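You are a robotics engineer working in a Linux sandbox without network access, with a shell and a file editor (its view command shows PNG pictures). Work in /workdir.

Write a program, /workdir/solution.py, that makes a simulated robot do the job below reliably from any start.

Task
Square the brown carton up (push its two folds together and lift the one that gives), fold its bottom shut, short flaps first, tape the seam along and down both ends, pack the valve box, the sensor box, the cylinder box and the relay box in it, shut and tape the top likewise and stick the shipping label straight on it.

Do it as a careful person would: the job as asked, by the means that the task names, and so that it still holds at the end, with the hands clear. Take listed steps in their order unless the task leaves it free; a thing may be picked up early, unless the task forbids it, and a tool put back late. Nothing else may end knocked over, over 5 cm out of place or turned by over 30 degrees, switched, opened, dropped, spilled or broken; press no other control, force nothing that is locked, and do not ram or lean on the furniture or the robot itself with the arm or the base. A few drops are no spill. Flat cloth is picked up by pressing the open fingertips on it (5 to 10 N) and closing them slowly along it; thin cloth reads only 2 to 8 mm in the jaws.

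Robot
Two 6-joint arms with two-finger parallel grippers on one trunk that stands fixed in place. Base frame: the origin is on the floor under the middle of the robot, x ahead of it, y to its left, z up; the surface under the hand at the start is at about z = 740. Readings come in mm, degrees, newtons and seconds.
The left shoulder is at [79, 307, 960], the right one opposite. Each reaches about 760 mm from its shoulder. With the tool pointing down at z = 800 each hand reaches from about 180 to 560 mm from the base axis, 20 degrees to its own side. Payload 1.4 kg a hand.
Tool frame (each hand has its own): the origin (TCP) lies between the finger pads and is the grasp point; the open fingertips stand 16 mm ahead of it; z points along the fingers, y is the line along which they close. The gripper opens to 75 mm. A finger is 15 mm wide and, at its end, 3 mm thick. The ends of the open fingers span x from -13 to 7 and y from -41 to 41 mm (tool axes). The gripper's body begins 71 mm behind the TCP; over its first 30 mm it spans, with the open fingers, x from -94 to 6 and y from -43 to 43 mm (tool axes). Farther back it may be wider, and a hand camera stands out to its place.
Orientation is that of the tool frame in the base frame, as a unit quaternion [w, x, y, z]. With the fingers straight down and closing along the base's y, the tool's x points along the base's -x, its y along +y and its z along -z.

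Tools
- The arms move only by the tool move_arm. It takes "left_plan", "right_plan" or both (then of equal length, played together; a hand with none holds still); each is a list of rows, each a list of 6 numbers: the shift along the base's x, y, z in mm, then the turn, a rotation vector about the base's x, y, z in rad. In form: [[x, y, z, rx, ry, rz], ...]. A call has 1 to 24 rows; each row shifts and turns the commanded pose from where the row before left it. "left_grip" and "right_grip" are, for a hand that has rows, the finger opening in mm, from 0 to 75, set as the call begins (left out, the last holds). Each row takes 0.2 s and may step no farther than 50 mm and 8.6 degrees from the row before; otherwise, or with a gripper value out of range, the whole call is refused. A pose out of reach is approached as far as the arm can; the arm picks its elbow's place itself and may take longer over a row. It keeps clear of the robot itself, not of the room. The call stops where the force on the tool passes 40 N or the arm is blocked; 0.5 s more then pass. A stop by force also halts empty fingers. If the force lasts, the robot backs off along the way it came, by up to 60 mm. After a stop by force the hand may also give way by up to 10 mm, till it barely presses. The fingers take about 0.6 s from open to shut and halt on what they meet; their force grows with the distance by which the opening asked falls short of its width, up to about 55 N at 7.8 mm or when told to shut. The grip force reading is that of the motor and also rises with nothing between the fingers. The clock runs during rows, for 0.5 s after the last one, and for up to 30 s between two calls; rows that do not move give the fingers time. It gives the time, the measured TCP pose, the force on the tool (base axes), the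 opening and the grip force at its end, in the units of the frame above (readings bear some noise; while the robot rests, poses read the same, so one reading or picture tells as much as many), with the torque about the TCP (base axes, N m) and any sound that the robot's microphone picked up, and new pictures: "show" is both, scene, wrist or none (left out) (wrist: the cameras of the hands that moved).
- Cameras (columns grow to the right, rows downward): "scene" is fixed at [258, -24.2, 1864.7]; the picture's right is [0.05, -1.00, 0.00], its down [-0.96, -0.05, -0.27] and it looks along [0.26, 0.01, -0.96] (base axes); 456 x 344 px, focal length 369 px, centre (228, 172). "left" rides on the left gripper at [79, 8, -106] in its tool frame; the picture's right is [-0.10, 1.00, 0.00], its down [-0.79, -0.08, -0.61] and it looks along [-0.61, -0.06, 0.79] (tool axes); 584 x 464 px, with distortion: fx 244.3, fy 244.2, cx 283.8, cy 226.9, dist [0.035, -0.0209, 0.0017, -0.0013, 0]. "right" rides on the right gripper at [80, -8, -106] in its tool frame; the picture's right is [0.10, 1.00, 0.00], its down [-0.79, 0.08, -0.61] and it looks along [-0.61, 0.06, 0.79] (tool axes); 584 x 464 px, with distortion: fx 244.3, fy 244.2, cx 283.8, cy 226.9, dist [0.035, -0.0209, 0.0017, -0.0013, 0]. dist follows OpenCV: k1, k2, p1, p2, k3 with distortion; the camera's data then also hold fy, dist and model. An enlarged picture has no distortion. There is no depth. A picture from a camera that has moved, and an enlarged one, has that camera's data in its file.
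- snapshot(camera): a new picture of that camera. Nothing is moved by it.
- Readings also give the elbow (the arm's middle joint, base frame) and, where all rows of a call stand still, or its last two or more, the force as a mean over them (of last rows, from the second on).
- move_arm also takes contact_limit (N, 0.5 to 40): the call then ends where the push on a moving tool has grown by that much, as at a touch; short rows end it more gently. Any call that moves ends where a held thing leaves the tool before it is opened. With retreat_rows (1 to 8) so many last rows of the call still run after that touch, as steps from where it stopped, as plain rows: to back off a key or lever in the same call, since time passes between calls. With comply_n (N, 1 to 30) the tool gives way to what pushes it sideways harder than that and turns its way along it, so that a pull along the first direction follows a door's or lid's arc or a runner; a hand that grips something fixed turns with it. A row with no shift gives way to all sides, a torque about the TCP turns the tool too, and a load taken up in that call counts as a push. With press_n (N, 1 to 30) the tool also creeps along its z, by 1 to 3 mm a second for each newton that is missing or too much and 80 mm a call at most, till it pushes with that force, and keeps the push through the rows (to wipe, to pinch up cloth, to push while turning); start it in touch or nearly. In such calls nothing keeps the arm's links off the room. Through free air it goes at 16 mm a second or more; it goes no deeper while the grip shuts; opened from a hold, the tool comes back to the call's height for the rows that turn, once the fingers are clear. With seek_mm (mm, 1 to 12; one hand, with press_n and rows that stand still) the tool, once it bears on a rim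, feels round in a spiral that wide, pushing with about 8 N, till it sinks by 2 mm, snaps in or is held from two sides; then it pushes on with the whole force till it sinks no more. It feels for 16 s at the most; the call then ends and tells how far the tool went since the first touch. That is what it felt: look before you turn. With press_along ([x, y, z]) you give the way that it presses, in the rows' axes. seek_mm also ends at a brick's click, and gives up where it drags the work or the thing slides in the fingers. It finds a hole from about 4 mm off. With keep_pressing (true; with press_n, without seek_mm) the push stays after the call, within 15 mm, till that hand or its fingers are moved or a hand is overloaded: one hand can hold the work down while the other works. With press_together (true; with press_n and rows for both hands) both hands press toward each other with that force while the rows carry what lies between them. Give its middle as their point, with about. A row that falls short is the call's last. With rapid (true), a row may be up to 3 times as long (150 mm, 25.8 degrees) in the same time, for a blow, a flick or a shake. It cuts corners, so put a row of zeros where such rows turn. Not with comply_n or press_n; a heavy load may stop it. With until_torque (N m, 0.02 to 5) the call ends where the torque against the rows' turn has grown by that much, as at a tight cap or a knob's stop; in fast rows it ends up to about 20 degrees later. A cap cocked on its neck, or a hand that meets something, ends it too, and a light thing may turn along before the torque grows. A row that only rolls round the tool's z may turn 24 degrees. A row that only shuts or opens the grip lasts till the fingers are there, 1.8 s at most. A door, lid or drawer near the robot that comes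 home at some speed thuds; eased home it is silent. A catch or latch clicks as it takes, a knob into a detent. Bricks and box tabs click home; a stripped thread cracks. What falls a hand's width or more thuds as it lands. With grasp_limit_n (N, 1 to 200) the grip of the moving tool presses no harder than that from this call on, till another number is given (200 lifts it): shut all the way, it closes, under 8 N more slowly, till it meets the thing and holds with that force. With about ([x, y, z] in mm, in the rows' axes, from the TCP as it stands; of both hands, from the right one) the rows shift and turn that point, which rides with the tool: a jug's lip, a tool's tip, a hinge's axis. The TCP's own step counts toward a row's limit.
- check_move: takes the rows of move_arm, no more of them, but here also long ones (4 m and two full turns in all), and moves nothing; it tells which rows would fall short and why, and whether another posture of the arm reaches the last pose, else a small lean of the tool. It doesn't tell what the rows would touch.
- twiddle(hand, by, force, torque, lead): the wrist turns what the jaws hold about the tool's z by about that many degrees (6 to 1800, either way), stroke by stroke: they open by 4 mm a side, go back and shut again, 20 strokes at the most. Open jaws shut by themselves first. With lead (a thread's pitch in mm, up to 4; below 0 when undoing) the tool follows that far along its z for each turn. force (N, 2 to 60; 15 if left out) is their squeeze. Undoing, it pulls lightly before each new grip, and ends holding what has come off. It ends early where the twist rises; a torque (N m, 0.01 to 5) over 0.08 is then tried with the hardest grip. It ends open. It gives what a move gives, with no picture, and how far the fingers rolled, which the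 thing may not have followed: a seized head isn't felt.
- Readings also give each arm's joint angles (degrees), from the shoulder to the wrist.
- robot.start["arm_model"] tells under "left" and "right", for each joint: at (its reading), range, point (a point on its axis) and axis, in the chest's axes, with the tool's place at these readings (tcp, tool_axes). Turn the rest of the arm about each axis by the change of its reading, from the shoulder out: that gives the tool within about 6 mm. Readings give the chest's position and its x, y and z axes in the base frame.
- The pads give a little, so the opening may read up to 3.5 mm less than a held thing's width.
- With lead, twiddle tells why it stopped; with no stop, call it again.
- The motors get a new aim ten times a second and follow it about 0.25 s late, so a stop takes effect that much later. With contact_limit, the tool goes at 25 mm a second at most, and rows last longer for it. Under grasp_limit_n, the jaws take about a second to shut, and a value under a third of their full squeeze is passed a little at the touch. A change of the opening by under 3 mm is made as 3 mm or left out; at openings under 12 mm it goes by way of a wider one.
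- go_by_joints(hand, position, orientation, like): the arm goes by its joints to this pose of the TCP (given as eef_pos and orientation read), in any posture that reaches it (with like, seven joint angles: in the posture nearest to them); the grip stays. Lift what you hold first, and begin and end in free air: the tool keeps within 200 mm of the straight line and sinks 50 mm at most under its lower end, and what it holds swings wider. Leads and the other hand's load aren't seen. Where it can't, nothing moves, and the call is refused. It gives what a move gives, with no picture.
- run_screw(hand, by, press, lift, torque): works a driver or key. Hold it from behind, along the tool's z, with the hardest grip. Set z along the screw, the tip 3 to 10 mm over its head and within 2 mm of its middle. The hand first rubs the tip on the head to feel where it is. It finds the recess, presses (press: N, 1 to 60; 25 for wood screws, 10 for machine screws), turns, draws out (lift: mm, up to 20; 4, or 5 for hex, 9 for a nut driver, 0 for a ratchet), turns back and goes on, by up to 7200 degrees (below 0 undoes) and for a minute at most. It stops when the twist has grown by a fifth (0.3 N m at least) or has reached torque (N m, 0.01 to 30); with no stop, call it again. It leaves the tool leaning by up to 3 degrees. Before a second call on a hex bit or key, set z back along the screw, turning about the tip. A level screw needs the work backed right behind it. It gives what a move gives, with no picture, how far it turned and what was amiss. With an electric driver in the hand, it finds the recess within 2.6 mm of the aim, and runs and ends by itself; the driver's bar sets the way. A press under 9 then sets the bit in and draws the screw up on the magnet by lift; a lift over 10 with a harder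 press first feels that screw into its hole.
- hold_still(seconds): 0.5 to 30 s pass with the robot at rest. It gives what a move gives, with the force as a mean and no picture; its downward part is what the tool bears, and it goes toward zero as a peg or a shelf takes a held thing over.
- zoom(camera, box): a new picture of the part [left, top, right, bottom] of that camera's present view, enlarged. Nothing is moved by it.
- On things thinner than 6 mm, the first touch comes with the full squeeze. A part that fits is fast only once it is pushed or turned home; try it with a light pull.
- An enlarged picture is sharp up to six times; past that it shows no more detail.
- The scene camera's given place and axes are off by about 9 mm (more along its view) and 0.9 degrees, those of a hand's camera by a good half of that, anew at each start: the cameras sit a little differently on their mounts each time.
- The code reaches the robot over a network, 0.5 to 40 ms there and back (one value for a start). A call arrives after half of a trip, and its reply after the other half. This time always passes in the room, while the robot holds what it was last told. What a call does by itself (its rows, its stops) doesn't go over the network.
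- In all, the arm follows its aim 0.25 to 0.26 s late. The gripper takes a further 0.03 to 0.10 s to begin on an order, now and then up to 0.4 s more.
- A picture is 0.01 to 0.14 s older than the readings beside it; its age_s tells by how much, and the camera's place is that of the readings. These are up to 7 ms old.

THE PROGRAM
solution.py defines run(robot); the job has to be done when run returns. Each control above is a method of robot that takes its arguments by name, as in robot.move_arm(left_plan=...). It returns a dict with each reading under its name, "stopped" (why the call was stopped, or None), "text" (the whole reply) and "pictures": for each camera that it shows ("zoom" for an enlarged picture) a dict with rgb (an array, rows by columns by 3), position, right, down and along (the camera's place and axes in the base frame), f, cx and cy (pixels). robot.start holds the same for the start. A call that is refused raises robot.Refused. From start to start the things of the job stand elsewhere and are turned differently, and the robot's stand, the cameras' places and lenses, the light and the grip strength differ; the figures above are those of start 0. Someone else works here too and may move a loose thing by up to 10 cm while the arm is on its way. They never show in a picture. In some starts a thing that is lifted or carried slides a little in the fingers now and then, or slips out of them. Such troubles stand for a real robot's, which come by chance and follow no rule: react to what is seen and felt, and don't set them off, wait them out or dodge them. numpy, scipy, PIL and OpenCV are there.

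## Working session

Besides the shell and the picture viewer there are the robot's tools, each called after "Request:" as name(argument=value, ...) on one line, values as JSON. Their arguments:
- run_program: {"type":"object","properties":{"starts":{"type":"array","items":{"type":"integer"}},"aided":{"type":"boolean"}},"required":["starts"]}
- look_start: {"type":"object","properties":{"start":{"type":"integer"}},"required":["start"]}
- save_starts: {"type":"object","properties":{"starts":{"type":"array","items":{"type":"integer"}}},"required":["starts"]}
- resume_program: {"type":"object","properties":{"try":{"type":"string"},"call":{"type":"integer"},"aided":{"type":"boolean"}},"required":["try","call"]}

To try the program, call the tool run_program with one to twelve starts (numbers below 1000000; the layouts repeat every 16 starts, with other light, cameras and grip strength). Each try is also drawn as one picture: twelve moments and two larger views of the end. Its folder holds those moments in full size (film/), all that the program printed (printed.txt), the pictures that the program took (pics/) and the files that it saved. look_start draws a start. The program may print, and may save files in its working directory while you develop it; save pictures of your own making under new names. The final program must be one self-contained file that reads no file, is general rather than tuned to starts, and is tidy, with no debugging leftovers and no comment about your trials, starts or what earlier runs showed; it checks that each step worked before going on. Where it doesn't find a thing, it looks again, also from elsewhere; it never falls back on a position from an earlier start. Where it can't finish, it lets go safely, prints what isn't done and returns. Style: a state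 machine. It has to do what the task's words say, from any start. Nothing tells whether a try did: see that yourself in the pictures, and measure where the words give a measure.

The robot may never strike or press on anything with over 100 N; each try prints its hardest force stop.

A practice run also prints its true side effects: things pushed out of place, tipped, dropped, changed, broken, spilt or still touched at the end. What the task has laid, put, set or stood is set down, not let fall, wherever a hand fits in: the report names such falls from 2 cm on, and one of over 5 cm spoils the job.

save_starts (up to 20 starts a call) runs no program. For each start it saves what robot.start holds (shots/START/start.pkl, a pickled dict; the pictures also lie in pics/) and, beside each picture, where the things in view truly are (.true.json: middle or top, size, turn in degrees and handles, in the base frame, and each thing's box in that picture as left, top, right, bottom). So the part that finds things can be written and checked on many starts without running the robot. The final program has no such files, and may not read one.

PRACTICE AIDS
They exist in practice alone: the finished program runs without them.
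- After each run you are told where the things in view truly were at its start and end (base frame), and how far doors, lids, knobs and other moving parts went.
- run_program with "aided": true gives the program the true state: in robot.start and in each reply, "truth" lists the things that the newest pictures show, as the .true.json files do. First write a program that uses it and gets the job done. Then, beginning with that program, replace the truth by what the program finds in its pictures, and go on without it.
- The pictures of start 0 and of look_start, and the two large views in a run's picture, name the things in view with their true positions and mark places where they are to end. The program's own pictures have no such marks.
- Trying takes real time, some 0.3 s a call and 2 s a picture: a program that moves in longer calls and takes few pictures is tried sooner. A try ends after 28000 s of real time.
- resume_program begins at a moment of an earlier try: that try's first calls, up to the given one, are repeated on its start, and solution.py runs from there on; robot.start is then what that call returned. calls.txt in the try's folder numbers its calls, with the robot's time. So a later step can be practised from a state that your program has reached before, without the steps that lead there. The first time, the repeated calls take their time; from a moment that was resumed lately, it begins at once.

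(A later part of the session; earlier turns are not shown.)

```bash
cd /workdir; cat src/e_strokes.py
```

```text
from d_room import *
# ---------------------------------------------------------------- strokes
# Most are given in a work frame: x along the carton to its left end, y toward the robot, z up.

ALONG, NEAR = AHEAD, LEFTWARD
END = HALF_LENGTH + BOARD
FLOOR = 2.5 * BOARD - 2 * HALF_HEIGHT
SHUT = {"left": 0, "right": 0}


def choices(*axes):
    """Every mix of the axes' values, led by a cost that grows with the place of each value in its axis."""
    return [(3.0 * sum(k for k, _ in mix), *(value for _, value in mix)) for mix in itertools.product(*map(enumerate, axes))]


def in_step(moments):
    return {hand: [moment[hand] for moment in moments] for hand in moments[0]}


def piece(ways, first, last=None):
    return {hand: way[first:last] for hand, way in ways.items()}


def pointing(lean, azimuth):
    """The direction that leans from straight down toward that azimuth."""
    return toward(-UP, toward(ALONG, NEAR, azimuth), lean)


def touching(p, into, z, x, newtons=0.0):
    """The shut fingertips pressing at p on a face."""
    R = frame(ZERO, z, x)[:3, :3]
    bulge = 8.5 * abs(R[:, 0] @ into) + 3 * abs(R[:, 1] @ into)
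    return Push(pose(p - bulge * into, R) @ pose(vec(1.5, 0, 0) - TIP), newtons * into)


def looking(hand, T):
    return Stroke("look from elsewhere", T, choices(), lambda: {hand: [pose()]}, {hand: 75})


# ---- taking, setting down and dragging; a grip is the tool's pose in the thing's frame

def grips(thing):
    leans = choices(thing.holds(), (0, 15, -15, 28, -28, 40, -38, 48))
    return [(cost, frame(hold, toward(-UP, -x, lean), x=x)) for cost, hold, lean in leans for x in (AHEAD, -AHEAD)]


def taking(thing, offers, spare=26.0):
    """Down on a thing with one of the (cost, hand, grip) offered; if the jaws come askew, they turn it as they shut."""
    def make(hand, grip, skew, cant):
        T = turned(grip, rad(vec(cant, 0, skew)), grip[:3, 3])
        return {hand: [shifted(T, 45 * UP - 20 * T[:3, 2]), shifted(T, 25 * UP), T, shifted(T, 45 * UP)]}
    options = [(cost + 0.5 * abs(skew) + 1.5 * abs(cant), hand, grip, skew, cant)
               for cost, hand, grip in offers for skew in (0, 8, -8, 16, -16, 24, -24) for cant in (0, 12, -12)]
    return Stroke(f"take the {thing.name}", thing.T, options, make, dict.fromkeys(SIDE, min(thing.width + spare, 75)), touch=(thing.name, "table"))


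def setting_down(thing, hand, grip, spots):
    def make(spot):
        return {hand: [shifted(spot @ grip, 45 * UP), shifted(spot @ grip, -2 * UP), shifted(spot @ grip, 55 * UP)]}
    return Stroke(f"set the {thing.name} down", pose(), spots, make, {hand: thing.width + 18}, ("table",), (thing.name,))


def dragging(tool, moves, newtons, drag):
    """Fingers that come down, press, and take along through these moves what lies under them."""
    way = [move @ tool for move in moves]
    pulls = [drag * level(b[:3, 3] - a[:3, 3] + 1e-3) for a, b in zip([tool] + way, way)]
    return ([shifted(tool, 35 * UP), tool, Push(tool, -newtons * UP)] + [Push(T, pull - newtons * UP) for T, pull in zip(way, pulls)]
            + [Push(way[-1], -newtons * UP), way[-1], shifted(way[-1], 45 * UP)])


def sliding(carton, goal):
    """Two fingers can turn the flat carton only while it moves, so they go in loops where the straight way is too short."""
    loops = max(round((8 * deg(norm(turn_between(carton.T, goal))) - norm(goal[:3, 3] - carton.p)) / 100 + 0.3), 0)
    moves = [shifted(blend(carton.T, goal, t), bool(loops) * 17 * min(1, 6 * (1 - t)) * toward(AHEAD, LEFTWARD, 360 * loops * t)) @ inv(carton.T)
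             for t in fractions(4 + 8 * loops)]

    def make(hand, offset, lean, azimuth):
        x = toward(AHEAD, LEFTWARD, azimuth)
        return {hand: dragging(touching(apply(carton.T, vec(offset, 6, 0)), -UP, toward(-UP, -x, lean), x).pose, moves, 8, 4)}
    options = [(*o, azimuth) for o in choices(("right", "left"), (0, 40), (0, 15, -15, 28)) for azimuth in range(0, 360, 30)]
    return Stroke("slide the flat carton", pose(), options, make, dict.fromkeys(SIDE, 75), touch=("carton", "table"))


# ---- squaring up, standing and turning the carton

BESIDE, OVERBENT = 14.0, 134.0
AT_GOAL, LETTING_BACK = -7, -4  # the moments of squaring with which its last two parts begin


def on_fold(hand, p, lean, away, force=ZERO):
    """The foremost corner of the shut fingertips at p, facing the other hand."""
    inward = -SIDE[hand] * ALONG
    corner = vec(7, -3 * SIDE[hand], 16)
    T = frame(p, rx(-rad(away)) @ toward(-UP, inward, lean), x=rx(-rad(away)) @ (NEAR + 0.2 * inward))
    return Push(T @ pose(-corner), force, corner)


def squaring(carton, goal):
    """Down beside the folds, against them and round to square; then along to the goal and far past square, since it springs back.

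    Until the right wall is steep, a fingertip would slide down it, so the side of the finger bears on its upper edge.
    """
    drift = inv(carton.fold()) @ goal

    def make(left_lean, left_away, right_lean, right_away):
        def moment(degrees, newtons, out=0.0, up=0.0):
            lifted = np.interp(degrees, (70, 95), (0, 1))
            leans = np.interp(degrees, (95, 130), (left_lean, 62)), np.interp(degrees, (10, 82, 112, 135, 160), (0, right_lean, 45, 45, 20))
            left = vec(15 * lifted * np.tan(rad(degrees - 90)), 0, BOARD + 15 * lifted)
            edge = vec(-2 * HALF_LENGTH - BOARD * np.sin(rad(degrees)), 0, BOARD) + 2 * HALF_WIDTH * toward(-ALONG, UP, degrees)
            right = edge + np.interp(degrees, (16, 70), (4, 14)) * toward(-UP, ALONG, min(leans[1], 90 - degrees))
            force = newtons * unit(left - right)
            down = 5 * (1 - lifted) if newtons else 0
            return {"left": on_fold("left", left + vec(out, 0, up), leans[0], left_away, vec(-force[0], 0, -down)),
                    "right": on_fold("right", right + vec(-out, 0, up), leans[1], right_away, force)}
        first = max(carton.squareness, 2)
        arc = [m for m in ((3, 23), (6, 28), (10, 26), (16, 18), (25, 11), (40, 6), (58, 4), (70, 4), (82, 4), (95, 4)) if m[0] > first]
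        here = in_step([moment(*m) for m in ((first, 0, BESIDE, 30), (first, 0, BESIDE), (first, 4), *arc)])
        there = in_step([moment(*m) for m in ((100, 4), (116, 4), (OVERBENT, 4), (116, 1), (100, 0), (90, 0, 20), (90, 0, 35, 30))])
        return {h: here[h] + placed(drift, there[h]) for h in SIDE}
    options = choices((38, 28), (12, 26, 38), (4, 12), (8, 22))
    return Stroke("square the carton", carton.fold(), options, make, SHUT, ("table",), ("carton",))


def standing(carton, spot):
    """The left hand pinches the uppermost bottom flap and stands the carton on its top flaps."""
    def make(dip, skew, along):
        a = carton.angles[0]
        edge = HALF_WIDTH * vec(-np.cos(a), np.sin(a), 0) + vec(along, BOARD + 1, 18 - HINGE["back"] - FLAP)
        pinch = frame(edge, toward(UP, -AHEAD, skew), x=AHEAD + UP)
        dipped = turned(pinch, rad(dip) * AHEAD, edge)
        flight = carton.flight(spot)[1:]
        return {"left": [carton.T @ shifted(dipped, -50 * rx(rad(dip)) @ UP), carton.T @ dipped,
                         *(T @ pinch for T in flight), flight[-1] @ shifted(pinch, -30 * UP - 35 * pinch[:3, 2])]}
    options = choices((5, 0, 10, 15), (45, 55, 35, 62), (15, 35))
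    return Stroke("stand the carton up", pose(), options, make, {"left": 44}, ignore=("carton",))


def carrying(carton, spot, roll):
    """Both hands press on the end walls and take the carton to the spot, rolling it on by that many quarters."""
    middle = pose(carton.p, rz(carton.yaw))
    moves = [T @ inv(carton.T) @ middle for T in carton.flight(spot, roll)]

    def way(hand, lean, slope):
        inward = -SIDE[hand] * ALONG
        corner = vec(-11 if hand == "left" else 7, 0, 16)
        T = frame(-END * inward, toward(inward, toward(-NEAR, -UP, slope), lean), x=-SIDE[hand] * inward) @ pose(-corner)
        off, press = shifted(T, -24 * inward), Push(T, 7 * inward, corner)
        spin = np.linspace(0, rad(36) * roll * (hand == "right"), len(moves))
        frames = [move @ pose(R=rx(-angle)) for move, angle in zip(moves, spin)]
        return placed(middle, [off, T, press]) + [placed(W, [press])[0] for W in frames] + placed(frames[-1], [T, off])

    def make(*aims):
        return {"left": way("left", *aims[:2]), "right": way("right", *aims[2:])}
    options = choices((28, 35, 39), (45, 60, 30), (52, 60, 68), (30, 15, 45))
    return Stroke("carry the carton", pose(), options, make, {"left": 50, "right": 0}, ignore=("carton",))


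# ---- flaps

LEAD = 16.0  # by how many degrees the finger's goal runs ahead of the flap; steps are (that angle, the push)
TO_THE_FLAP = [(-22, 0), (-3, 0)]
FOLDING = [(30, 6), (60, 6), (90, 6)]
OFF_THE_FLAP = [(80, 0), (55, 0), (35, 0), (22, 0, 22)]


def hinge_of(pair, hand):
    """The middle of the hinge on that hand's side, and the way out from there."""
    out, half = (SIDE[hand] * ALONG, HALF_LENGTH) if pair == SHORT else (-SIDE[hand] * NEAR, HALF_WIDTH)
    return (half + BOARD / 2) * out + (HINGE[pair[0]] - HALF_HEIGHT) * UP, out


def folding(carton, pair, hands, steps=TO_THE_FLAP + FOLDING + OFF_THE_FLAP):
    """These hands fold the flaps on their sides in turn, while the other hand backs the carton: as high as it can, lest that tip."""
    def make(left_lean, azimuth, right_lean, turn):
        def aims(degrees):
            if pair == LONG:
                return {"left": (pointing(left_lean, azimuth), ALONG), "right": (pointing(right_lean, -70), toward(ALONG, NEAR, turn))}
            steeper = 0.14 * max(degrees, 0)
            return {"left": (pointing(left_lean - steeper, azimuth), -toward(ALONG, NEAR, azimuth)),
                    "right": (pointing(right_lean - steeper, 0) - turn * NEAR, NEAR)}

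        def on_card(hand, degrees, lever, away=0.0):
            hinge, out = hinge_of(pair, hand)
            face = toward(out, UP, degrees)
            slant = -22 * ALONG * ((pair, hand) == (LONG, "left"))  # this finger lies along the card, and touches behind its tip
            return touching(hinge + slant + lever * toward(UP, -out, degrees) + (BOARD / 2 + away) * face, -face, *aims(degrees)[hand]).pose

        def moment(hand, degrees, newtons, clear=0.0):
            other, out, high = OTHER[hand], hinge_of(pair, hand)[1], (pair, hand) == (LONG, "left")
            force = -newtons * toward(out, UP, degrees - (11 if high else 6))
            back = (min(degrees, newtons), 40) if high else (0, -12, max(-3 - degrees, clear))
            return {hand: Push(on_card(hand, degrees, np.interp(degrees, (30, 80), (65, 56)) + clear), force),
                    other: Push(on_card(other, *back), max(force @ (0.3 * UP - out), 0) * out)}
        return in_step([moment(hand, *step) for hand in hands for step in steps])
    options = (choices((55, 62, 48), (180, 190, 170), (45, 37), (0.5, 0.35, 0.7)) if pair == SHORT
               else choices((52, 44), (171, 160, 178, 150), (40, 48, 32), (110, 130, 90)))
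    folded = tuple(f"carton {carton.wall_at(pair, hand)}" for hand in hands)
    others = [("card", T, half) for name, T, half in carton.blocks() if not name.startswith(folded)]
    return Stroke("fold the flaps", carton.lid(), options, make, SHUT, ("card",), ("carton",), blocks=others)


def creasing(carton, wall):
    """Down over a folded short flap and its wall with open jaws, then out to the wall."""
    def make(lean, across):
        steps = ((100, 48), (100, 0), (103, -42), (109, -42))
        return {"right": [fingertips(vec(s * SIDE[wall], across, z), pointing(lean, -90), x=NEAR) for s, z in steps]}
    return Stroke("crease a short flap", carton.lid(), choices((0, 8, 16), (32, 24)), make, {"right": 66}, ignore=(f"carton {wall}",))


def holding_shut(carton):
    """The left hand's open fingers shut both long flaps and hold them."""
    def make(lean):
        return {"left": [touching(vec(62, 0, z), -UP, pointing(lean, 180), ALONG, newtons) for z, newtons in ((72, 0), (32, 6), (0, 16))]}
    return Stroke("hold the flaps shut", carton.lid(), choices((45, 53, 37)), make, {"left": 60}, ignore=("carton",))


# ---- tape: moments are (along, height, the handle's slope, push along, push up) of the roller's axis

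BY_WALL = END + ROLLER_RADIUS
UP_AND_OVER = [(-BY_WALL - 25, -58, 95), (-BY_WALL, -58, 95, 5, 0), (-BY_WALL, -14, 95, 5, 0), (-BY_WALL, 2, 93, 2.5, 1),
               (-END - 6, 26, 90), (-END + 17, 26, 90), (-END + 17, ROLLER_RADIUS, 90, 0.5, -2), (-END + 20, ROLLER_RADIUS, 90, 0.5, -7), (-14, ROLLER_RADIUS, 85, 0, -7)]
LEAN_FORWARD = [(0, ROLLER_RADIUS, 36, 0, -7)]
ON_TO_THE_END = [(92, ROLLER_RADIUS, 36, 0, -7)]
DOWN_THE_END = [(END, 11, 36, 0, -5), (BY_WALL - 1, 2, 36, 0, -2), (BY_WALL, -12, 36, -3, -1), (BY_WALL, -30, 36, -4.5, -1), (BY_WALL, -66, 36, -4.5, 0)]
CUT = [(BY_WALL, -65, 58, -4.5, 0)]
AWAY = [(BY_WALL + 10, -63, 58), (BY_WALL + 45, -50, 55)]
OFF = [(BY_WALL + 70, 45, 50)]
GUN_SHAPE = Gun().balls()


def taping_grips(gun):
    return [(cost, "right", frame(gun.holds()[0], toward(-UP, AHEAD, lean), x=AHEAD)) for cost, lean in choices((15, 25))]


def taping(carton, grasp, moments):
    """The roller along the seam; grasp is the gun in the tool frame."""
    def gun_at(s, z, slope, along=0.0, up=0.0):
        gun = frame(vec(s, 0, z), NEAR, x=-toward(ALONG, UP, slope)) @ pose(-ROLLER)
        return Push(gun @ inv(grasp), vec(along, 0, up), apply(grasp, ROLLER))

    def make():
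        return {"right": [gun_at(*moment) for moment in moments]}
    return Stroke("tape the seam", carton.lid(), choices(), make, {}, ignore=("carton", "tape gun"), load=moved_balls(grasp, GUN_SHAPE))


def steadying(carton, grasp):
    """The left hand bears on the far flap while the gun goes down the end."""
    def make(along, lean, azimuth, roll):
        z = pointing(lean, azimuth)
        return {"left": [touching(vec(along, -56, up), -UP, z, rot(rad(roll) * z) @ UP, newtons) for up, newtons in ((30, 0), (0, 0), (0, 18))]}
    options = choices((80, 90), (62, 50), (130, 140), (25, 5, 45))
    gun = taping(carton, grasp, ON_TO_THE_END + DOWN_THE_END + CUT + AWAY).swept()
    return Stroke("steady the carton", carton.lid(), options, make, {"left": 30}, ignore=("carton",), rest=(gun,))


def viewing_end(carton, hand):
    """This hand points at the end wall on its side, for its camera to see."""
    def make(lean, turn):
        out = toward(SIDE[hand] * ALONG, NEAR, turn)
        return {hand: [frame(vec(SIDE[hand] * END, 0, -25), toward(-UP, -out, lean), x=out) @ pose(vec(13, 0, -115))]}
    return Stroke("look at an end", carton.lid(), choices((25, 15, 35), (0, 25, 40, 50)), make, {hand: 75})


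# ---- packing

class Berth(NamedTuple):
    """Where a box goes in the lid's frame: it comes down at the first place across and is slid through the others."""
    along: float
    across: tuple
    floor: float = FLOOR


# The hand cannot reach the floor by the near wall, so the sensor box shoves the valve box there.
BERTHS = {"valve box": Berth(0, (12, 19)), "sensor box": Berth(0, (-42, 9, -48)),
          "cylinder box": Berth(-15, (-3,)), "relay box": Berth(0, (-40, -47), FLOOR + BOXES["sensor box"][3])}
HAND_FITS = -6.0  # where the TCP lies along the carton when the hand and its camera are midway between the short flaps


def packing_grips(box):
    grip = frame(box.hold(HAND_FITS - BERTHS[box.name].along), -UP, x=AHEAD)
    return [(0, "right", pose(R=rz(turn)) @ grip) for turn in (0, np.pi)]


def reaching_in(across):
    """The way to point at that place on the floor, with the palm clear of the far wall and the wrist of the far flap."""
    return pointing(np.interp(across, (-48, -20, 19), (15, 8, 5)), -90)


def packing(carton, box):
    berth, middle = BERTHS[box.name], box.grasp[:3, 3]
    along = np.clip(berth.along - middle[0], HAND_FITS - 4, HAND_FITS + 4)

    def at(across, lift):
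        z = reaching_in(across)
        return frame(vec(along, across, berth.floor + box.half[2] - box.half[1] * z[1] + lift), z, x=ALONG) @ pose(-middle[2] * UP)

    def make(lean):
        over, inside = (frame(vec(along, across, z), pointing(lean + 4, -90), x=ALONG) for across, z in ((0, FLAP + 45), (berth.across[0] / 2, 10)))
        down = at(berth.across[-1], 1)
        return {"right": [over, inside, at(berth.across[0], 38), *(at(across, 8) for across in berth.across), down, down @ pose(-35 * UP), inside, over]}
    return Stroke(f"pack the {box.name}", carton.lid(), choices((0, 8)), make, {}, ignore=("carton", "table", *BOXES))


def in_the_sweep(box, wall):
    """How far a packed box reaches into the way that this wall's short flap takes when it is creased."""
    T = box.stowed
    depth = HINGE[wall] - HALF_HEIGHT - T[2, 3] - box.half[2]
    free = HALF_LENGTH - np.sqrt(max(FLAP ** 2 - depth ** 2, 0))
    return SIDE[wall] * T[0, 3] + np.abs(T[0, :3]) @ box.half - free


def nudging(carton, box, distance):
    """Shut fingers reach in between the short flaps and drag a packed box along."""
    T = box.stowed

    def make():
        tool = fingertips(vec(4 - distance / 2, T[1, 3], T[2, 3] + box.half[2]), pointing(T[1, 3] / 4, 90), x=ALONG)
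        way = dragging(tool, [pose(t * distance * ALONG) for t in (0.2, 1)], 6, 2)
        clear = pose((tool[2, 3] - FLAP) * UP)
        return {"right": [way[0] @ clear, *way, way[-1] @ clear]}
    return Stroke(f"shift the {box.name}", carton.lid(), choices(), make, {"right": 0}, ignore=("carton",))


# ---- label

LABEL_PLACE = pose(vec(0, 41, 0), rz(np.pi))
LABEL_PINCH = vec(15 - LABEL[0], 0, 0)


def label_grip(dip, skew, roll):
    return frame(LABEL_PINCH, toward(toward(AHEAD, LEFTWARD, skew), -UP, dip), y=roll * UP) @ pose(vec(3, 0, 0) - TIP)


def peeling(feeder, carton):
    """Jaws over and under the label's free end, then up and away; the last pose only shows that it can be laid."""
    label = feeder.T @ feeder.offered()

    def make(dip, skew, roll):
        T = label_grip(dip, skew, roll)
        back = -level(T[:3, 2])
        laid = inv(label) @ carton.lid() @ LABEL_PLACE @ shifted(T, 30 * UP)
        return {"left": [shifted(T, 42 * back), T, shifted(T, 5 * back + 15 * UP), shifted(T, 25 * back + 70 * UP), laid]}
    options = choices((15, 20, 10, 25), (0, -15, -30, 15, -45, 30, -55), (1, -1))
    return Stroke("peel the label", label, options, make, {"left": 30}, touch=("feeder",))


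def labelling(carton, label):
    """The left hand lays the label, the right one presses its far end, the left slides out and the right dabs the rest down."""
    lid, tool = carton.lid(), label.T @ inv(label.grasp)
    flat = pose(apply(label.T, LABEL_PINCH), rz(label.yaw)) @ pose(-LABEL_PINCH)
    laid = LABEL_PLACE @ inv(flat) @ tool

    def make(lean, azimuth, roll):
        def dab(s, z, newtons=0):
            return touching(vec(s, LABEL_PLACE[1, 3], z), -UP, pointing(lean, azimuth), toward(ALONG, NEAR, roll), newtons)
        left = [shifted(laid, vec(s, 0, z)) for s, z in ((-3, 55), (-3, 30), (0, 7), (0, 7), (0, 7), (30, 9), (110, 50))]
        right = [dab(-115, 45), dab(-100, 40), dab(-32, 25), dab(-32, 0), dab(-32, 0, 7), dab(-32, 0, 7), dab(-32, 0, 7), dab(-32, 15)]
        right += [goal for s in (-5, 20, 42) for goal in (dab(s, 15), dab(s, 0), dab(s, 0, 7), dab(s, 15))]
        return {"left": left, "right": right + [dab(30, 50)]}
    options = choices((25, 35, 15), (-60, -30, -90), (135, 90, 180))
    return Stroke("lay the label", lid, options, make, {"right": 0}, ignore=("carton",))
```

```bash
cd /workdir; sed -n 1,330p src/g_job.py
```

```text
from f_eyes import *
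# ---------------------------------------------------------------- the job

PARKED = {"left": frame(vec(270, 400, 975), -UP, x=vec(-0.6, 0.8, 0)), "right": frame(vec(130, -600, 975), -UP, x=-AHEAD)}
LOOKOUTS = [(hand, frame(vec(400, y, 1000), toward(-UP, AHEAD, 25), x=-AHEAD)) for hand, y in (("right", -620), ("left", 200), ("right", -220))]
LOOSE = ("carton", *BOXES)
STEPS = ["carton squared", "bottom shut", "bottom taped", "boxes packed", "top shut", "top taped", "tape gun put back", "label stuck on"]


def spots_around(x, y, yaw, xs, ys, yaws, height=0.0, per_degree=2.0):
    """Poses on a grid over the table, each led by its cost, the nearest to the one wished for first."""
    grid = sorted((np.hypot(a - x, b - y) + per_degree * abs(wrap(c - yaw, 360)), a, b, c) for a in xs for b in ys for c in yaws)
    return ((cost / 10, pose(vec(a, b, TABLE + height), rz(rad(c)))) for cost, a, b, c in grid)


def spots_near(T):
    """Poses that still count as that place, each led by its cost."""
    return [(abs(turn) / 2 + norm(shift) / 3, shifted(turned(T, rad(turn) * UP, T[:3, 3]), shift))
            for turn in (0, 7, -7, 14, -14, 19) for shift in (ZERO, vec(-14, 10, 0), vec(-24, 16, 0))]


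def first_spot(spots, good, purpose):
    spot = next((T for _, T in spots if good(T)), None)
    require(spot is not None, f"no room to {purpose}")
    return spot


class Skills:
    """What the states of the job share: getting to things, looking at them, taking them and setting them down."""

    def __init__(self, arms, world, eyes):
        self.arms, self.world, self.eyes = arms, world, eyes
        self.mover = Mover(arms, world)
        self.carton, self.gun, self.label = world.carton, world.gun, world.label
        self.taken_from, self.chosen = {}, None

    def go(self, goals, grip=None):
        """Takes these hands to their goals, and an idle one out of the way."""
        idle = {h: T for h, T in PARKED.items() if not self.world.held(h) and not self.arms.goal[h].force.any()}
        self.mover.travel({**idle, **goals}, grip)

    def park(self):
        self.go({})

    def find(self, *things):
        """Looks for the things with the hands out of the way, then with the hands' cameras from elsewhere."""
        self.park()
        missing = self.eyes.look(things, everywhere=True)
        for hand, T in LOOKOUTS:
            if missing and self.mover.can(looking(hand, T), 10):
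                self.go({hand: T}, {hand: 75})
                missing = self.eyes.look(missing, [hand], everywhere=True)
        require(not missing, "cannot find the " + " and the ".join(thing.name for thing in missing))

    def approach(self, build, thing, *more, also=()):
        """Brings the hands to the start of a stroke on a thing, looks at it from there and gives the stroke's ways."""
        for _ in range(3):
            stroke = build(thing, *more)
            self.chosen = self.mover.choose(stroke)
            starts = {h: way[0].pose for h, way in stroke.ways(self.chosen).items()}
            self.go(starts, {h: stroke.grip[h] for h in starts if h in stroke.grip})
            require(not self.eyes.look([thing, *also], starts), f"the {thing.name} is not where it was")
            stroke = build(thing, *more)
            ways = stroke.ways(self.chosen)
            moved = max(span(starts[h], ways[h][0].pose, 25, 12) for h in ways)
            if moved < 1 and self.mover.slack(stroke, self.chosen, self.mover.room(stroke)) > -6:
                if moved > 0.25:
                    self.arms.move(piece(ways, 0, 1))
                return ways
        raise Trouble(f"cannot get ready to {stroke.what}")

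    def best_taking(self, thing, offers, need=5.0):
        """The widest spare opening with which the thing can be taken; None if it cannot."""
        return next((spare for spare in (32, 22, 14) if self.mover.can(taking(thing, offers, spare), need)), None)

    def handy(self, thing, offers):
        """Whether the thing can be taken there easily, with the jaws square to it."""
        return self.mover.can(taking(thing, offers)._replace(options=[(*offer, 0, 0) for offer in offers]), 16)

    def take(self, thing, offers):
        ways = self.approach(taking, thing, offers, self.best_taking(thing, offers) or 14)
        hand, grip = self.chosen[:2]
        self.arms.move(piece(ways, 1, 3), mm=18)
        require(-7 < self.arms.grip(hand, 0, thing.squeeze) - thing.width < 13, f"the grip missed the {thing.name}")
        self.taken_from[thing] = thing.T
        self.hold(hand, thing, inv(grip))
        self.arms.move(piece(ways, 3), mm=18)
        require(abs(self.arms.opening(hand) - thing.width) < 6, f"the {thing.name} does not sit in the jaws")

    def hold(self, hand, thing, grasp):
        thing.hand, thing.grasp = hand, grasp
        self.arms.weight[hand] = (thing.weight, apply(grasp, thing.balance))

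    def let_go(self, thing, spare):
        hand, thing.hand = thing.hand, None
        thing.T = self.arms.now(hand) @ thing.grasp
        self.arms.weight[hand] = (0.0, ZERO)
        self.arms.play({hand: [self.arms.aim(hand)] * 2}, {hand: min(self.arms.opening(hand) + spare, 75)})

    def set_down(self, thing, spots):
        hand = thing.hand
        stroke = setting_down(thing, hand, inv(thing.grasp), spots)
        spot, = self.mover.choose(stroke)
        above, down, off = stroke.ways([spot])[hand]
        self.go({hand: above.pose})
        self.arms.move({hand: [down, Push(down.pose, -(thing.weight + 1) * UP, self.arms.weight[hand][1])]}, mm=14)
        self.let_go(thing, 20)
        thing.T = spot
        self.arms.move({hand: off}, mm=22)

    def free_spots(self, thing, spots, zone=(), margin=18.0):
        """Those of the spots that lie on the table, clear of the other things and of the zone."""
        room, shape = Room(self.world.blocks() + list(zone), ignore=(thing.name, "table")), thing.balls()
        for cost, T in spots:
            if T[0, 3] > self.world.near + 35 and T[1, 3] < self.world.left - 30 and room.gap(moved_balls(T, shape)) > margin:
                yield cost, T

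    def round_trips(self, thing, offers, spots):
        """Those of the (cost, hand, grip) that can both take the thing and set it down at one of the spots."""
        return [(cost, hand, grip) for cost, hand, grip in offers if self.mover.can(taking(thing, [(0, hand, grip)], 14), -4)
                and self.mover.can(setting_down(thing, hand, grip, spots), 8)]

    def relocate(self, thing, spots, hands=tuple(SIDE)):
        spots = list(itertools.islice(spots, 70))
        self.take(thing, self.round_trips(thing, [(cost, hand, grip) for hand in hands for cost, grip in grips(thing)], spots))
        self.set_down(thing, spots)

    def put_back(self, thing):
        place = self.taken_from[thing]
        self.set_down(thing, [(0, place), *self.free_spots(thing, spots_near(place), margin=2)])

    def back_off(self):
        """After a mishap: takes all force off the hands, lets go of what they pinch and draws them back."""
        arms = self.arms
        for hand in SIDE:
            arms.ease(hand)
        arms.play({hand: [arms.aim(hand)] for hand in SIDE})
        for hand in SIDE:
            thing, here = self.world.held(hand), arms.aim(hand)
            if thing and arms.opening(hand) < thing.width / 2:
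                self.let_go(thing, 30)
            elif not thing and arms.pinching(hand):
                arms.grip(hand, min(arms.opening(hand) + 35, 75))
            for rise, back in ((60, 30), (30, 30), (30, 0), (0, 30)):
                T = shifted(here, rise * UP - back * here[:3, 2])
                if here[2, 3] < 970 and ik(hand, T)[1] > 0:
                    with contextlib.suppress(Trouble):
                        arms.move({hand: T}, mm=20)
                        break

    def empty_hands(self):
        """Sets what the hands hold down where it came from."""
        for thing in filter(None, map(self.world.held, SIDE)):
            if thing is not self.label:
                self.eyes.look([thing], [thing.hand])
                self.put_back(thing)


class Job(Skills):
    """The state machine: each state is a method that does one step, checks it and returns the next state."""

    def __init__(self, arms, world, eyes):
        super().__init__(arms, world, eyes)
        self.state, self.end = self.survey, BOTTOM
        self.visits, self.mishaps = Counter(), Counter()
        self.done, self.packed, self.folded, self.creased = set(), [], set(), set()
        self.gun_home = self.flat_spot = self.open_spot = self.standing_spot = self.taping_spot = self.packing_spot = None
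        self.spot = None  # where the squared carton ought to stand by now

    def run(self):
        shaken = False
        while self.state:
            step = (self.state.__name__, self.end, len(self.packed))
            self.visits[step] += 1
            try:
                if shaken:
                    self.recover()
                    shaken = False
                if self.visits[step] > 10 or self.mishaps[step] > 4:
                    break
                self.state = self.state()
            except (Trouble, self.arms.robot.Refused) as trouble:
                print(f"{step[0]}: {trouble}")
                self.mishaps[step] += 1
                shaken = True
                if self.mishaps[step] > 6:
                    break
        missing = [step for step in STEPS if step not in self.done]
        print("not done: " + ", ".join(missing) if missing else "all done")

    def recover(self):
        """Frees the hands, finds everything afresh and puts the work place in order."""
        self.back_off()
        if self.flat_spot is not None:
            self.eyes.look([self.carton], SIDE, everywhere=True)
        self.park()
        self.empty_hands()
        self.park()
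        for hand in SIDE:
            self.arms.start_afresh(hand)
        if self.flat_spot is not None:
            self.eyes.look([self.gun, *self.unpacked()], everywhere=True)
            self.find(self.carton)
        if self.spot is not None:
            self.clear_zone()
            if self.astray(14, 4) and self.mover.can(carrying(self.carton, self.spot, 0), -4):
                self.carry(self.spot, 0)

    def unpacked(self):
        return [box for box in self.world.boxes if box not in self.packed]

    def astray(self, mm, degrees):
        return span(self.carton.T, self.on_spot(self.spot, self.carton.quarters).T, mm, degrees) > 1

    # ---- getting ready

    def survey(self):
        self.find(self.carton, self.world.feeder, *self.world.boxes)
        require(self.eyes.find_table(), "cannot find the back of the table")
        self.find(self.gun)
        self.gun_home = self.gun.T
        places = range(400, 500, 10), range(-270, -60, 20)
        self.standing_spot = first_spot(spots_around(430, -130, 118, *places, (106, 112, 118)), self.good_for_folding, "fold the flaps")
        self.taping_spot = first_spot(spots_around(455, -150, 128, *places, (125, 128, 131)), self.good_for_taping, "tape the carton")
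        self.packing_spot = first_spot(spots_around(440, -230, 112, *places, (104, 112, 120)), self.good_for_packing, "pack the carton")
        folds = range(330, 540, 15), range(-270, 40, 20), range(76, 125, 8)
        self.open_spot = first_spot(spots_around(450, min(self.world.left - 330, -70), 92, *folds), self.good_for_standing, "stand the carton up")
        self.flat_spot = first_spot(spots_around(*self.open_spot[:2, 3], 92, *folds), self.good_for_squaring, "square the carton")
        return self.slide

    def on_spot(self, spot, quarters):
        carton = self.carton.opened(90)
        return carton.at(carton.resting(spot[:3, 3], heading(spot[:3, 0]), quarters))

    def clear_of_fixtures(self, carton, margin):
        return Room(self.world.blocks(), ignore=("table", *LOOSE)).gap(moved_balls(carton.T, carton.balls())) > margin

    def fits(self, carton):
        return carton.p[0] > self.world.near + 80 and self.clear_of_fixtures(carton, 10)

    def can_fold(self, carton, pair, need):
        carton = carton.at(carton.T)
        carton.set_flaps(SHORT, carton.upper, 94 * (pair == LONG))
        halfway = carton.at(carton.T)
        halfway.set_flaps(["left"], carton.upper, SPRUNG[SHORT])
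        turns = [(carton, SIDE)] if pair == LONG else [(carton, ["left"]), (halfway, ["right"])]
        return all(self.mover.can(folding(c, pair, hands), need, LOOSE) for c, hands in turns)

    def can_tape(self, carton, need, ignore=()):
        grasp = inv(taping_grips(self.gun)[0][2])
        strokes = taping(carton, grasp, UP_AND_OVER + DOWN_THE_END + CUT + AWAY + OFF), steadying(carton, grasp)
        return all(self.mover.can(stroke, need, ignore) for stroke in strokes)

    def good_for_taping(self, spot):
        cartons = [self.on_spot(spot @ pose(R=rz(rad(turn))), quarters) for turn in (-3, 4) for quarters in (0, 2)]
        return (all(self.fits(c) and self.can_tape(c, 7, LOOSE) and self.can_fold(c, LONG, 6) for c in cartons)
                and self.mover.can(carrying(cartons[-1], self.standing_spot, 1), 0, LOOSE))

    def good_for_folding(self, spot, quarters=2):
        carton = self.on_spot(spot, quarters)
        return self.fits(carton) and self.can_fold(carton, SHORT, 8) and all(self.mover.can(creasing(carton, wall), 10, LOOSE) for wall in SHORT)

    def good_for_packing(self, spot):
        return self.good_for_folding(spot, 0) and self.mover.can(carrying(self.on_spot(self.standing_spot, 3), spot, 1), 10, LOOSE)

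    def flat_at(self, fold):
        return self.carton.at(fold @ inv(self.carton.fold()) @ self.carton.T)

    def lies_on_table(self, carton):
        return min(apply(carton.T, vec(s, 0, 0))[0] for s in (-200, 200)) > self.world.near + 25

    def good_for_standing(self, fold):
        flat = self.flat_at(fold)
        stroke = squaring(flat, fold)
        return (self.lies_on_table(flat) and all(self.clear_of_fixtures(flat.opened(degrees), 4) for degrees in (100, OVERBENT))
                and self.mover.can(stroke._replace(make=lambda *option: piece(stroke.make(*option), AT_GOAL)), 10, LOOSE)
                and self.mover.can(standing(flat.opened(90), self.standing_spot), 2, LOOSE))

    def good_for_squaring(self, fold):
        flat = self.flat_at(fold)
        on_the_way = [self.carton.at(blend(self.carton.T, flat.T, t)) for t in (0.35, 0.7, 1)]
        return (self.lies_on_table(flat) and all(self.clear_of_fixtures(c, -4) for c in on_the_way)
                and self.mover.can(squaring(flat, self.open_spot), 10, LOOSE))

    def zone(self):
        """The blocks over the table that the carton and the hands beside it still need."""
        blocks = [("work", spot @ pose(vec(30, 15, 0)), vec(170, 110, 100)) for spot in (self.standing_spot, self.taping_spot, self.packing_spot)]
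        if "carton squared" not in self.done:
            blocks += self.mover.low_parts(squaring(self.flat_at(self.flat_spot), self.open_spot), LOOSE)
            folds = [blend(self.carton.fold(), self.flat_spot, t) for t in (0.3, 0.65, 1)] + [self.open_spot]
            blocks += [block for fold in folds for block in self.flat_at(fold).blocks()] + self.flat_at(self.open_spot).opened(OVERBENT + 10).blocks()
        return blocks

    def box_spots(self, box, zone=()):
        """Free spots for a box, the roomy ones first."""
        for margin in (18, 8):
            spots = spots_around(370, 20, 0, range(250, 680, 22), range(-100, 340, 22), range(0, 360, 30), box.half[2], 0)
            yield from self.free_spots(box, spots, zone, margin)

    def clear_zone(self):
        zone = self.zone()
        for _ in BOXES:
            in_the_way = [box for box in self.unpacked() if Room(zone).gap(moved_balls(box.T, box.balls())) < 3]
            in_the_way.sort(key=lambda box: -box.half[0])
            if in_the_way:
                box = in_the_way[sum(self.mishaps.values()) % len(in_the_way)]
                self.relocate(box, self.box_spots(box, zone))

    def slide(self):
        """Gets the flat carton to where both hands reach its folds; the longer that takes, the less exact it need be."""
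        near = span(self.carton.fold(), self.flat_spot, 25, 7) < self.visits["slide", self.end, 0]
        if near and self.lies_on_table(self.carton) and self.mover.can(squaring(self.carton, self.open_spot), ignore=LOOSE):
            self.flat_spot = self.carton.fold()
            self.clear_zone()
            return self.square
        self.clear_zone()
        goal = self.flat_at(self.flat_spot).T
        self.arms.move(piece(self.approach(sliding, self.carton, goal), 1), mm=14, degrees=3)
        self.carton.T = goal
        self.find(self.carton)
        return self.slide

    # ---- squaring up

    def square(self):
        arms, carton = self.arms, self.carton
        if carton.squareness > 79:
            self.done.add("carton squared")
            return self.stand
        if carton.squareness < 4 and not self.mover.can(squaring(carton, self.open_spot), -4):
```

```bash
cd /workdir; sed -n 331,640p src/g_job.py
```

```text
            return self.slide
        ways = self.feel_for_folds(self.approach(squaring, carton, self.open_spot))
        carton.pushed = True
        arms.move(piece(ways, 2, AT_GOAL), mm=10, degrees=4)
        if norm(arms.tip("left") - arms.tip("right")) > 330:
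            arms.move({h: way[2::-1] for h, way in ways.items()}, mm=15)
            raise Trouble("the carton did not give")
        carton.become(self.flat_at(self.open_spot).opened(90))
        arms.move(piece(ways, AT_GOAL, LETTING_BACK), mm=14, degrees=5)
        arms.wait(14.5)  # the folds set slowly
        arms.move(piece(ways, LETTING_BACK), mm=14, degrees=5)
        self.find(carton)
        return self.square

    def feel_for_folds(self, ways):
        """Sets both hands on the table and pushes the carton against the left one; gives the ways, set right by what was felt."""
        arms, along = self.arms, self.carton.T[:3, 0]
        flat = self.carton.squareness < 4
        down = {"left": ways["left"][1], "right": placed(pose(-4 * flat * UP), ways["right"])[1]}
        arms.move({h: [goal, goal._replace(force=-4 * UP * (flat or h == "left"))] for h, goal in down.items()}, mm=10)
        shift = {"left": BESIDE * along - arms.lag("left")}
        shift["right"] = (shift["left"] @ along) * along + flat * (2 - arms.lag("right")[2]) * UP
        ways = {h: placed(pose(shift[h]), way[:AT_GOAL]) + placed(pose(shift[h] * UP), way[AT_GOAL:]) for h, way in ways.items()}
        arms.move({"right": placed(pose(-BESIDE * along), ways["right"])[1]})
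        arms.move(piece(ways, 2, 3), mm=7)
        require(not flat or 360 < (arms.tip("left") - arms.tip("right")) @ along < 398, "the fingers missed the folds")
        return ways

    def stand(self):
        carton = self.carton
        if carton.quarters == 2:
            self.spot = self.standing_spot
            return self.fold_short_flaps
        require(carton.quarters == 1, "the carton has fallen over")
        ways = self.approach(standing, carton, self.standing_spot)
        self.arms.move(piece(ways, 1, 2), mm=16)
        require(1.5 < self.arms.grip("left", 0) < 6, "the pinch missed the flap")
        self.arms.move(piece(ways, 2, -1), mm=20, degrees=5)
        self.arms.grip("left", 34)
        self.arms.move(piece(ways, -1), mm=18)
        carton.T = self.on_spot(self.standing_spot, 2).T
        self.find(carton)
        return self.stand

    # ---- shutting an end

    def on_flap(self, pair, hand):
        """The angle of this hand's fingertips about its flap's hinge, and their distance from it."""
        hinge, out = hinge_of(pair, hand)
        p = apply(inv(self.carton.lid()), self.arms.tip(hand)) - hinge
        lever = np.hypot(p @ out, p[2])
        return max(deg(np.arctan2(-p @ out, p[2]) + 5 / lever), 0), lever

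    def fold(self, pair, hand, final):
        """Flaps differ, the arms are soft and the carton slides, so each push starts from where they have got to."""
        arms, carton, other = self.arms, self.carton, OTHER[hand]
        arms.move(folding(carton, pair, [hand], TO_THE_FLAP[1:]).ways(self.chosen), mm=10)
        first, sag = carton.at(carton.T), {h: pose(arms.lag(h) * UP) for h in SIDE}
        out = first.lid()[:3, :3] @ hinge_of(pair, other)[1]

        def push(*step):
            arms.move({h: placed(sag[h], folding(c, pair, [hand], [step]).ways(self.chosen)[h]) for h, c in ((hand, carton), (other, first))}, mm=10)
        newtons, got = 3.5, 0
        for _ in range(20):
            aim = min(got + LEAD, final)
            push(aim, newtons)
            carton.T = shifted(first.T, max(-arms.lag(other) @ out, 0) * out)
            got, lever = self.on_flap(pair, hand)
            newtons = np.clip(newtons + 0.1 * (aim - got), 2, 14)
            slipped = lever > FLAP + 8 or max(norm(arms.lag(h)) for h in SIDE) > 40
            if got > final - 9 or slipped:
                break
        if got < final - 22 or slipped:
            arms.move({h: arms.now(h) for h in SIDE})
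            arms.move({h: shifted(arms.aim(h), (carton.lid()[2, 3] + FLAP + 12 - arms.tip(h)[2]) * UP) for h in (SIDE if pair == LONG else [hand])}, mm=14)
            carton.set_flaps([carton.wall_at(pair, hand)], self.end, min(got / 2, SPRUNG[pair]))
            raise Trouble("a flap did not fold")
        push(final, newtons + 1)
        arms.move(folding(carton, pair, [hand], OFF_THE_FLAP).ways(self.chosen), mm=14)
        carton.set_flaps([carton.wall_at(pair, hand)], self.end, SPRUNG[pair])

    def fold_short_flaps(self):
        for hand in SIDE:
            if hand not in self.folded:
                self.approach(folding, self.carton, SHORT, [hand])
                self.fold(SHORT, hand, 112)
                self.folded.add(hand)
        return self.crease

    def crease(self):
        """A short flap springs back too far for the long ones to pass, unless it is once pinched flat against its wall.

        The last pinch also draws the carton to where it is taped.
        """
        arms, carton = self.arms, self.carton
        wall = "right" if "left" in self.creased else "left"
        for box in self.packed:
            if in_the_sweep(box, wall) > -3:
                self.nudge(box, -SIDE[wall] * min(in_the_sweep(box, wall) + 10, 32))
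                return self.crease
        way = self.approach(creasing, carton, wall)["right"]
        arms.move({"right": way[1:]}, mm=12)
        pinched = arms.grip("right", 0)
        flat = 4.5 < pinched < 12
        if flat and wall == "right":
            self.spot = self.taping_spot
            goal = self.on_spot(self.spot @ pose(R=rz(rad(-5))), carton.quarters).T  # the flap kicks it round as it is let go
            way, carton.T = placed(goal @ inv(carton.T), way), goal
            arms.move({"right": way[-1]}, mm=10, degrees=3)
        elif flat:
            arms.wait(2)
        arms.grip("right", 60)
        arms.move({"right": way[2::-1]}, mm=22)
        if pinched < 4.5 and self.mishaps["crease", self.end, len(self.packed)] % 2:
            self.folded.discard(wall)
            self.state = self.fold_short_flaps
        require(flat, f"the {wall} flap was not pinched flat")
        carton.set_flaps([wall], self.end, 94)
        self.creased.add(wall)
        return self.crease if wall == "left" else self.fold_long_flaps

    def nudge(self, box, distance):
        ways = self.approach(nudging, self.carton, box, distance)
        self.arms.move(piece(ways, 1, 4), mm=20)
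        before = self.arms.tip("right")
        self.arms.move(piece(ways, 4, 7), mm=8)
        box.stowed = shifted(box.stowed, ((self.arms.tip("right") - before) @ self.carton.T[:3, 0]) * ALONG)
        self.arms.move(piece(ways, 7), mm=25)
        self.look_inside()

    def fold_long_flaps(self):
        self.approach(folding, self.carton, LONG, SIDE)
        self.fold(LONG, "left", 94)
        self.arms.move(folding(self.carton, LONG, SIDE, TO_THE_FLAP[:1]).ways(self.chosen), mm=20)
        self.fold(LONG, "right", 94)
        self.find(self.carton)
        self.done.add("top shut" if self.end == TOP else "bottom shut")
        return self.fetch_gun

    # ---- taping

    def fetch_gun(self):
        gun = self.gun
        require(self.can_tape(self.carton, 0), "the carton stands badly for taping")
        place = self.gun_home if self.gun_is_home() else gun.T
        offers = self.round_trips(gun, taping_grips(gun), spots_near(place))
        if self.best_taking(gun, offers):
            self.take(gun, offers)
            self.taken_from[gun] = place
            return self.tape
        spots = spots_around(450, -560, 30, range(390, 570, 20), range(int(self.gun_home[1, 3]), -440, 20), (10, 20, 30, 40), gun.p[2] - TABLE)
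        free = self.free_spots(gun, spots, self.zone(), 45)
        self.relocate(gun, (spot for spot in free if self.handy(gun.at(spot[1]), taping_grips(gun))), ["right"])
        return self.fetch_gun

    def gun_is_home(self):
        return span(self.gun.T, self.gun_home, 40, 25) < 1

    def roll(self, moments, mm=12):
        """Drives the gun through these moments; tells whether its roller got there."""
        self.arms.move(taping(self.carton, self.gun.grasp, moments).ways(), mm=mm, degrees=4)
        return norm(self.arms.lag("right")) < 28

    def tape(self):
        arms, carton, gun = self.arms, self.carton, self.gun
        if not gun.hand:
            return self.fetch_gun
        hold = self.approach(holding_shut, carton)["left"]
        arms.move({"left": hold[1]}, mm=12)
        arms.move({"left": hold[2]}, mm=10, grip={"left": 30})
        require(abs(arms.lag("left")[2]) < 14 and arms.opening("left") < 33, "the flaps do not shut")
        carton.set_flaps(LONG, self.end, 90)
        self.mover.travel({"right": taping(carton, gun.grasp, UP_AND_OVER).ways()["right"][0].pose})
        require(not self.eyes.look([carton, gun], SIDE), "lost sight of the tape gun or the carton")
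        self.roll(UP_AND_OVER[:1])
        require(self.roll(UP_AND_OVER[1:], 9) and "rip" in arms.heard, "no tape came off the roll")
        arms.move({"left": [hold[2].pose, shifted(hold[0].pose, 60 * carton.T[:3, 0])]}, mm=25)
        self.mover.travel({"left": PARKED["left"]})
        self.roll(LEAN_FORWARD)
        self.eyes.look([carton, gun], ["right"])
        self.roll(LEAN_FORWARD + ON_TO_THE_END)
        steady = self.approach(lambda carton: steadying(carton, gun.grasp), carton, also=[gun])["left"]
        arms.move({"left": steady[1:]}, mm=15)
        went_down = self.roll(DOWN_THE_END, 7)
        self.roll(CUT + AWAY, 12)
        arms.move({"left": steady[1::-1]}, mm=20)
        self.mover.travel({"left": PARKED["left"]})
        self.roll(OFF, 25)
        require(went_down, "the tape did not go down the second end")
        return self.check_tape

    def check_tape(self):
        if self.gun.hand:
            self.put_back(self.gun)
        self.find(self.carton)
        if not self.eyes.taped():
            self.state = self.fetch_gun
            raise Trouble("the seam is not taped")
        self.done.add("top taped" if self.end == TOP else "bottom taped")
        return self.return_gun if self.end == TOP else self.turn_over

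    def return_gun(self):
        self.find(self.gun)
        if not self.gun_is_home():
            self.relocate(self.gun, spots_near(self.gun_home), ["right"])
            return self.return_gun
        self.done.add("tape gun put back")
        return self.peel_label

    # ---- packing

    def carry(self, spot, roll):
        carton = self.carton
        ways = self.approach(carrying, carton, spot, roll)
        self.arms.move(piece(ways, 1, 3), mm=12)
        apart = (self.arms.tip("left") - self.arms.tip("right")) @ carton.T[:3, 0]
        require(abs(apart - 2 * END) < 22, "the hands missed the carton's ends")
        self.arms.move(piece(ways, 3), mm=16, degrees=7.6)
        self.spot, carton.T = spot, self.on_spot(spot, carton.quarters + roll).T
        require(not self.eyes.look([carton], SIDE), "the carton did not come along")

    def turn_over(self):
        if self.carton.quarters == 0:
            self.end, self.folded, self.creased = TOP, set(), set()
            return self.pack
        self.carry(self.packing_spot if self.carton.quarters == 3 else self.standing_spot, 1)
        return self.turn_over

    def pack(self):
        box = next((box for box in self.world.boxes if box not in self.packed), None)
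        if not box:
            self.done.add("boxes packed")
            return self.fold_short_flaps
        offers = packing_grips(box)
        if not self.best_taking(box, offers):
            self.relocate(box, (spot for spot in self.box_spots(box) if self.handy(box.at(spot[1]), offers)))
            return self.pack
        self.take(box, offers)
        ways = self.approach(packing, self.carton, box, also=[box])
        self.arms.move(piece(ways, 1, 3), mm=22)
        self.arms.move(piece(ways, 3, -3), mm=10)
        require(abs(self.arms.lag("right")[2]) < 14, f"the {box.name} does not go down")
        self.let_go(box, 10)
        box.T, box.stowed = None, inv(self.carton.lid()) @ pose(box.p, rz(box.yaw))
        box.stowed[2, 3] = BERTHS[box.name].floor + box.height
        self.packed.append(box)
        self.arms.move(piece(ways, -3), mm=22)
        self.look_inside()
        return self.pack

    def look_inside(self):
        """Sees where the packed boxes lie; one that shows outside the carton instead is packed again."""
        self.park()
        require(not self.eyes.look([self.carton]), "the carton is not where it was")
        for box in [box for box in self.packed if not self.eyes.find_packed(box)]:
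            if self.eyes.look([box], everywhere=True) or norm(box.p - self.carton.p) < 110:
                box.T = None
            else:
                self.packed.remove(box)

    # ---- labelling

    def peel_label(self):
        label, feeder = self.label, self.world.feeder
        if label.hand:
            return self.stick_label
        ways = self.approach(peeling, feeder, self.carton)
        self.arms.move(piece(ways, 1, 2), mm=10)
        self.arms.grip("left", 0)
        label.T, feeder.loaded = feeder.T @ feeder.offered(), False
        self.hold("left", label, inv(self.arms.now("left")) @ label.T @ turned(pose(), rad(self.chosen[0] + 10) * LEFTWARD, LABEL_PINCH))
        self.arms.move(piece(ways, 2, 4), mm=8)
        return self.stick_label

    def stick_label(self):
        label, arms = self.label, self.arms
        if self.eyes.look([label], ["left"]):
            self.let_go(label, 30)
            label.T, self.world.feeder.loaded, self.state = None, True, self.peel_label
            raise Trouble("the label did not come along")
        ways = self.approach(labelling, self.carton, label, also=[label])
        arms.move(piece(ways, 1, 5), mm=10)
        self.let_go(label, 12)
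        label.T, self.state = self.carton.lid() @ LABEL_PLACE, self.check_label
        arms.move(piece(ways, 5, 7), mm=10)
        arms.move({"right": ways["right"][7:]}, mm=16)
        return self.check_label

    def check_label(self):
        self.find(self.carton)
        require(not self.eyes.look([self.label]), "the label is not on the carton")
        require(abs(wrap(self.label.yaw - self.carton.yaw, np.pi)) < rad(8), "the label is askew")
        self.done.add("label stuck on")
        return None


def run(robot):
    arms, world = Arms(robot), World()
    Job(arms, world, Eyes(robot, arms, world)).run()
```

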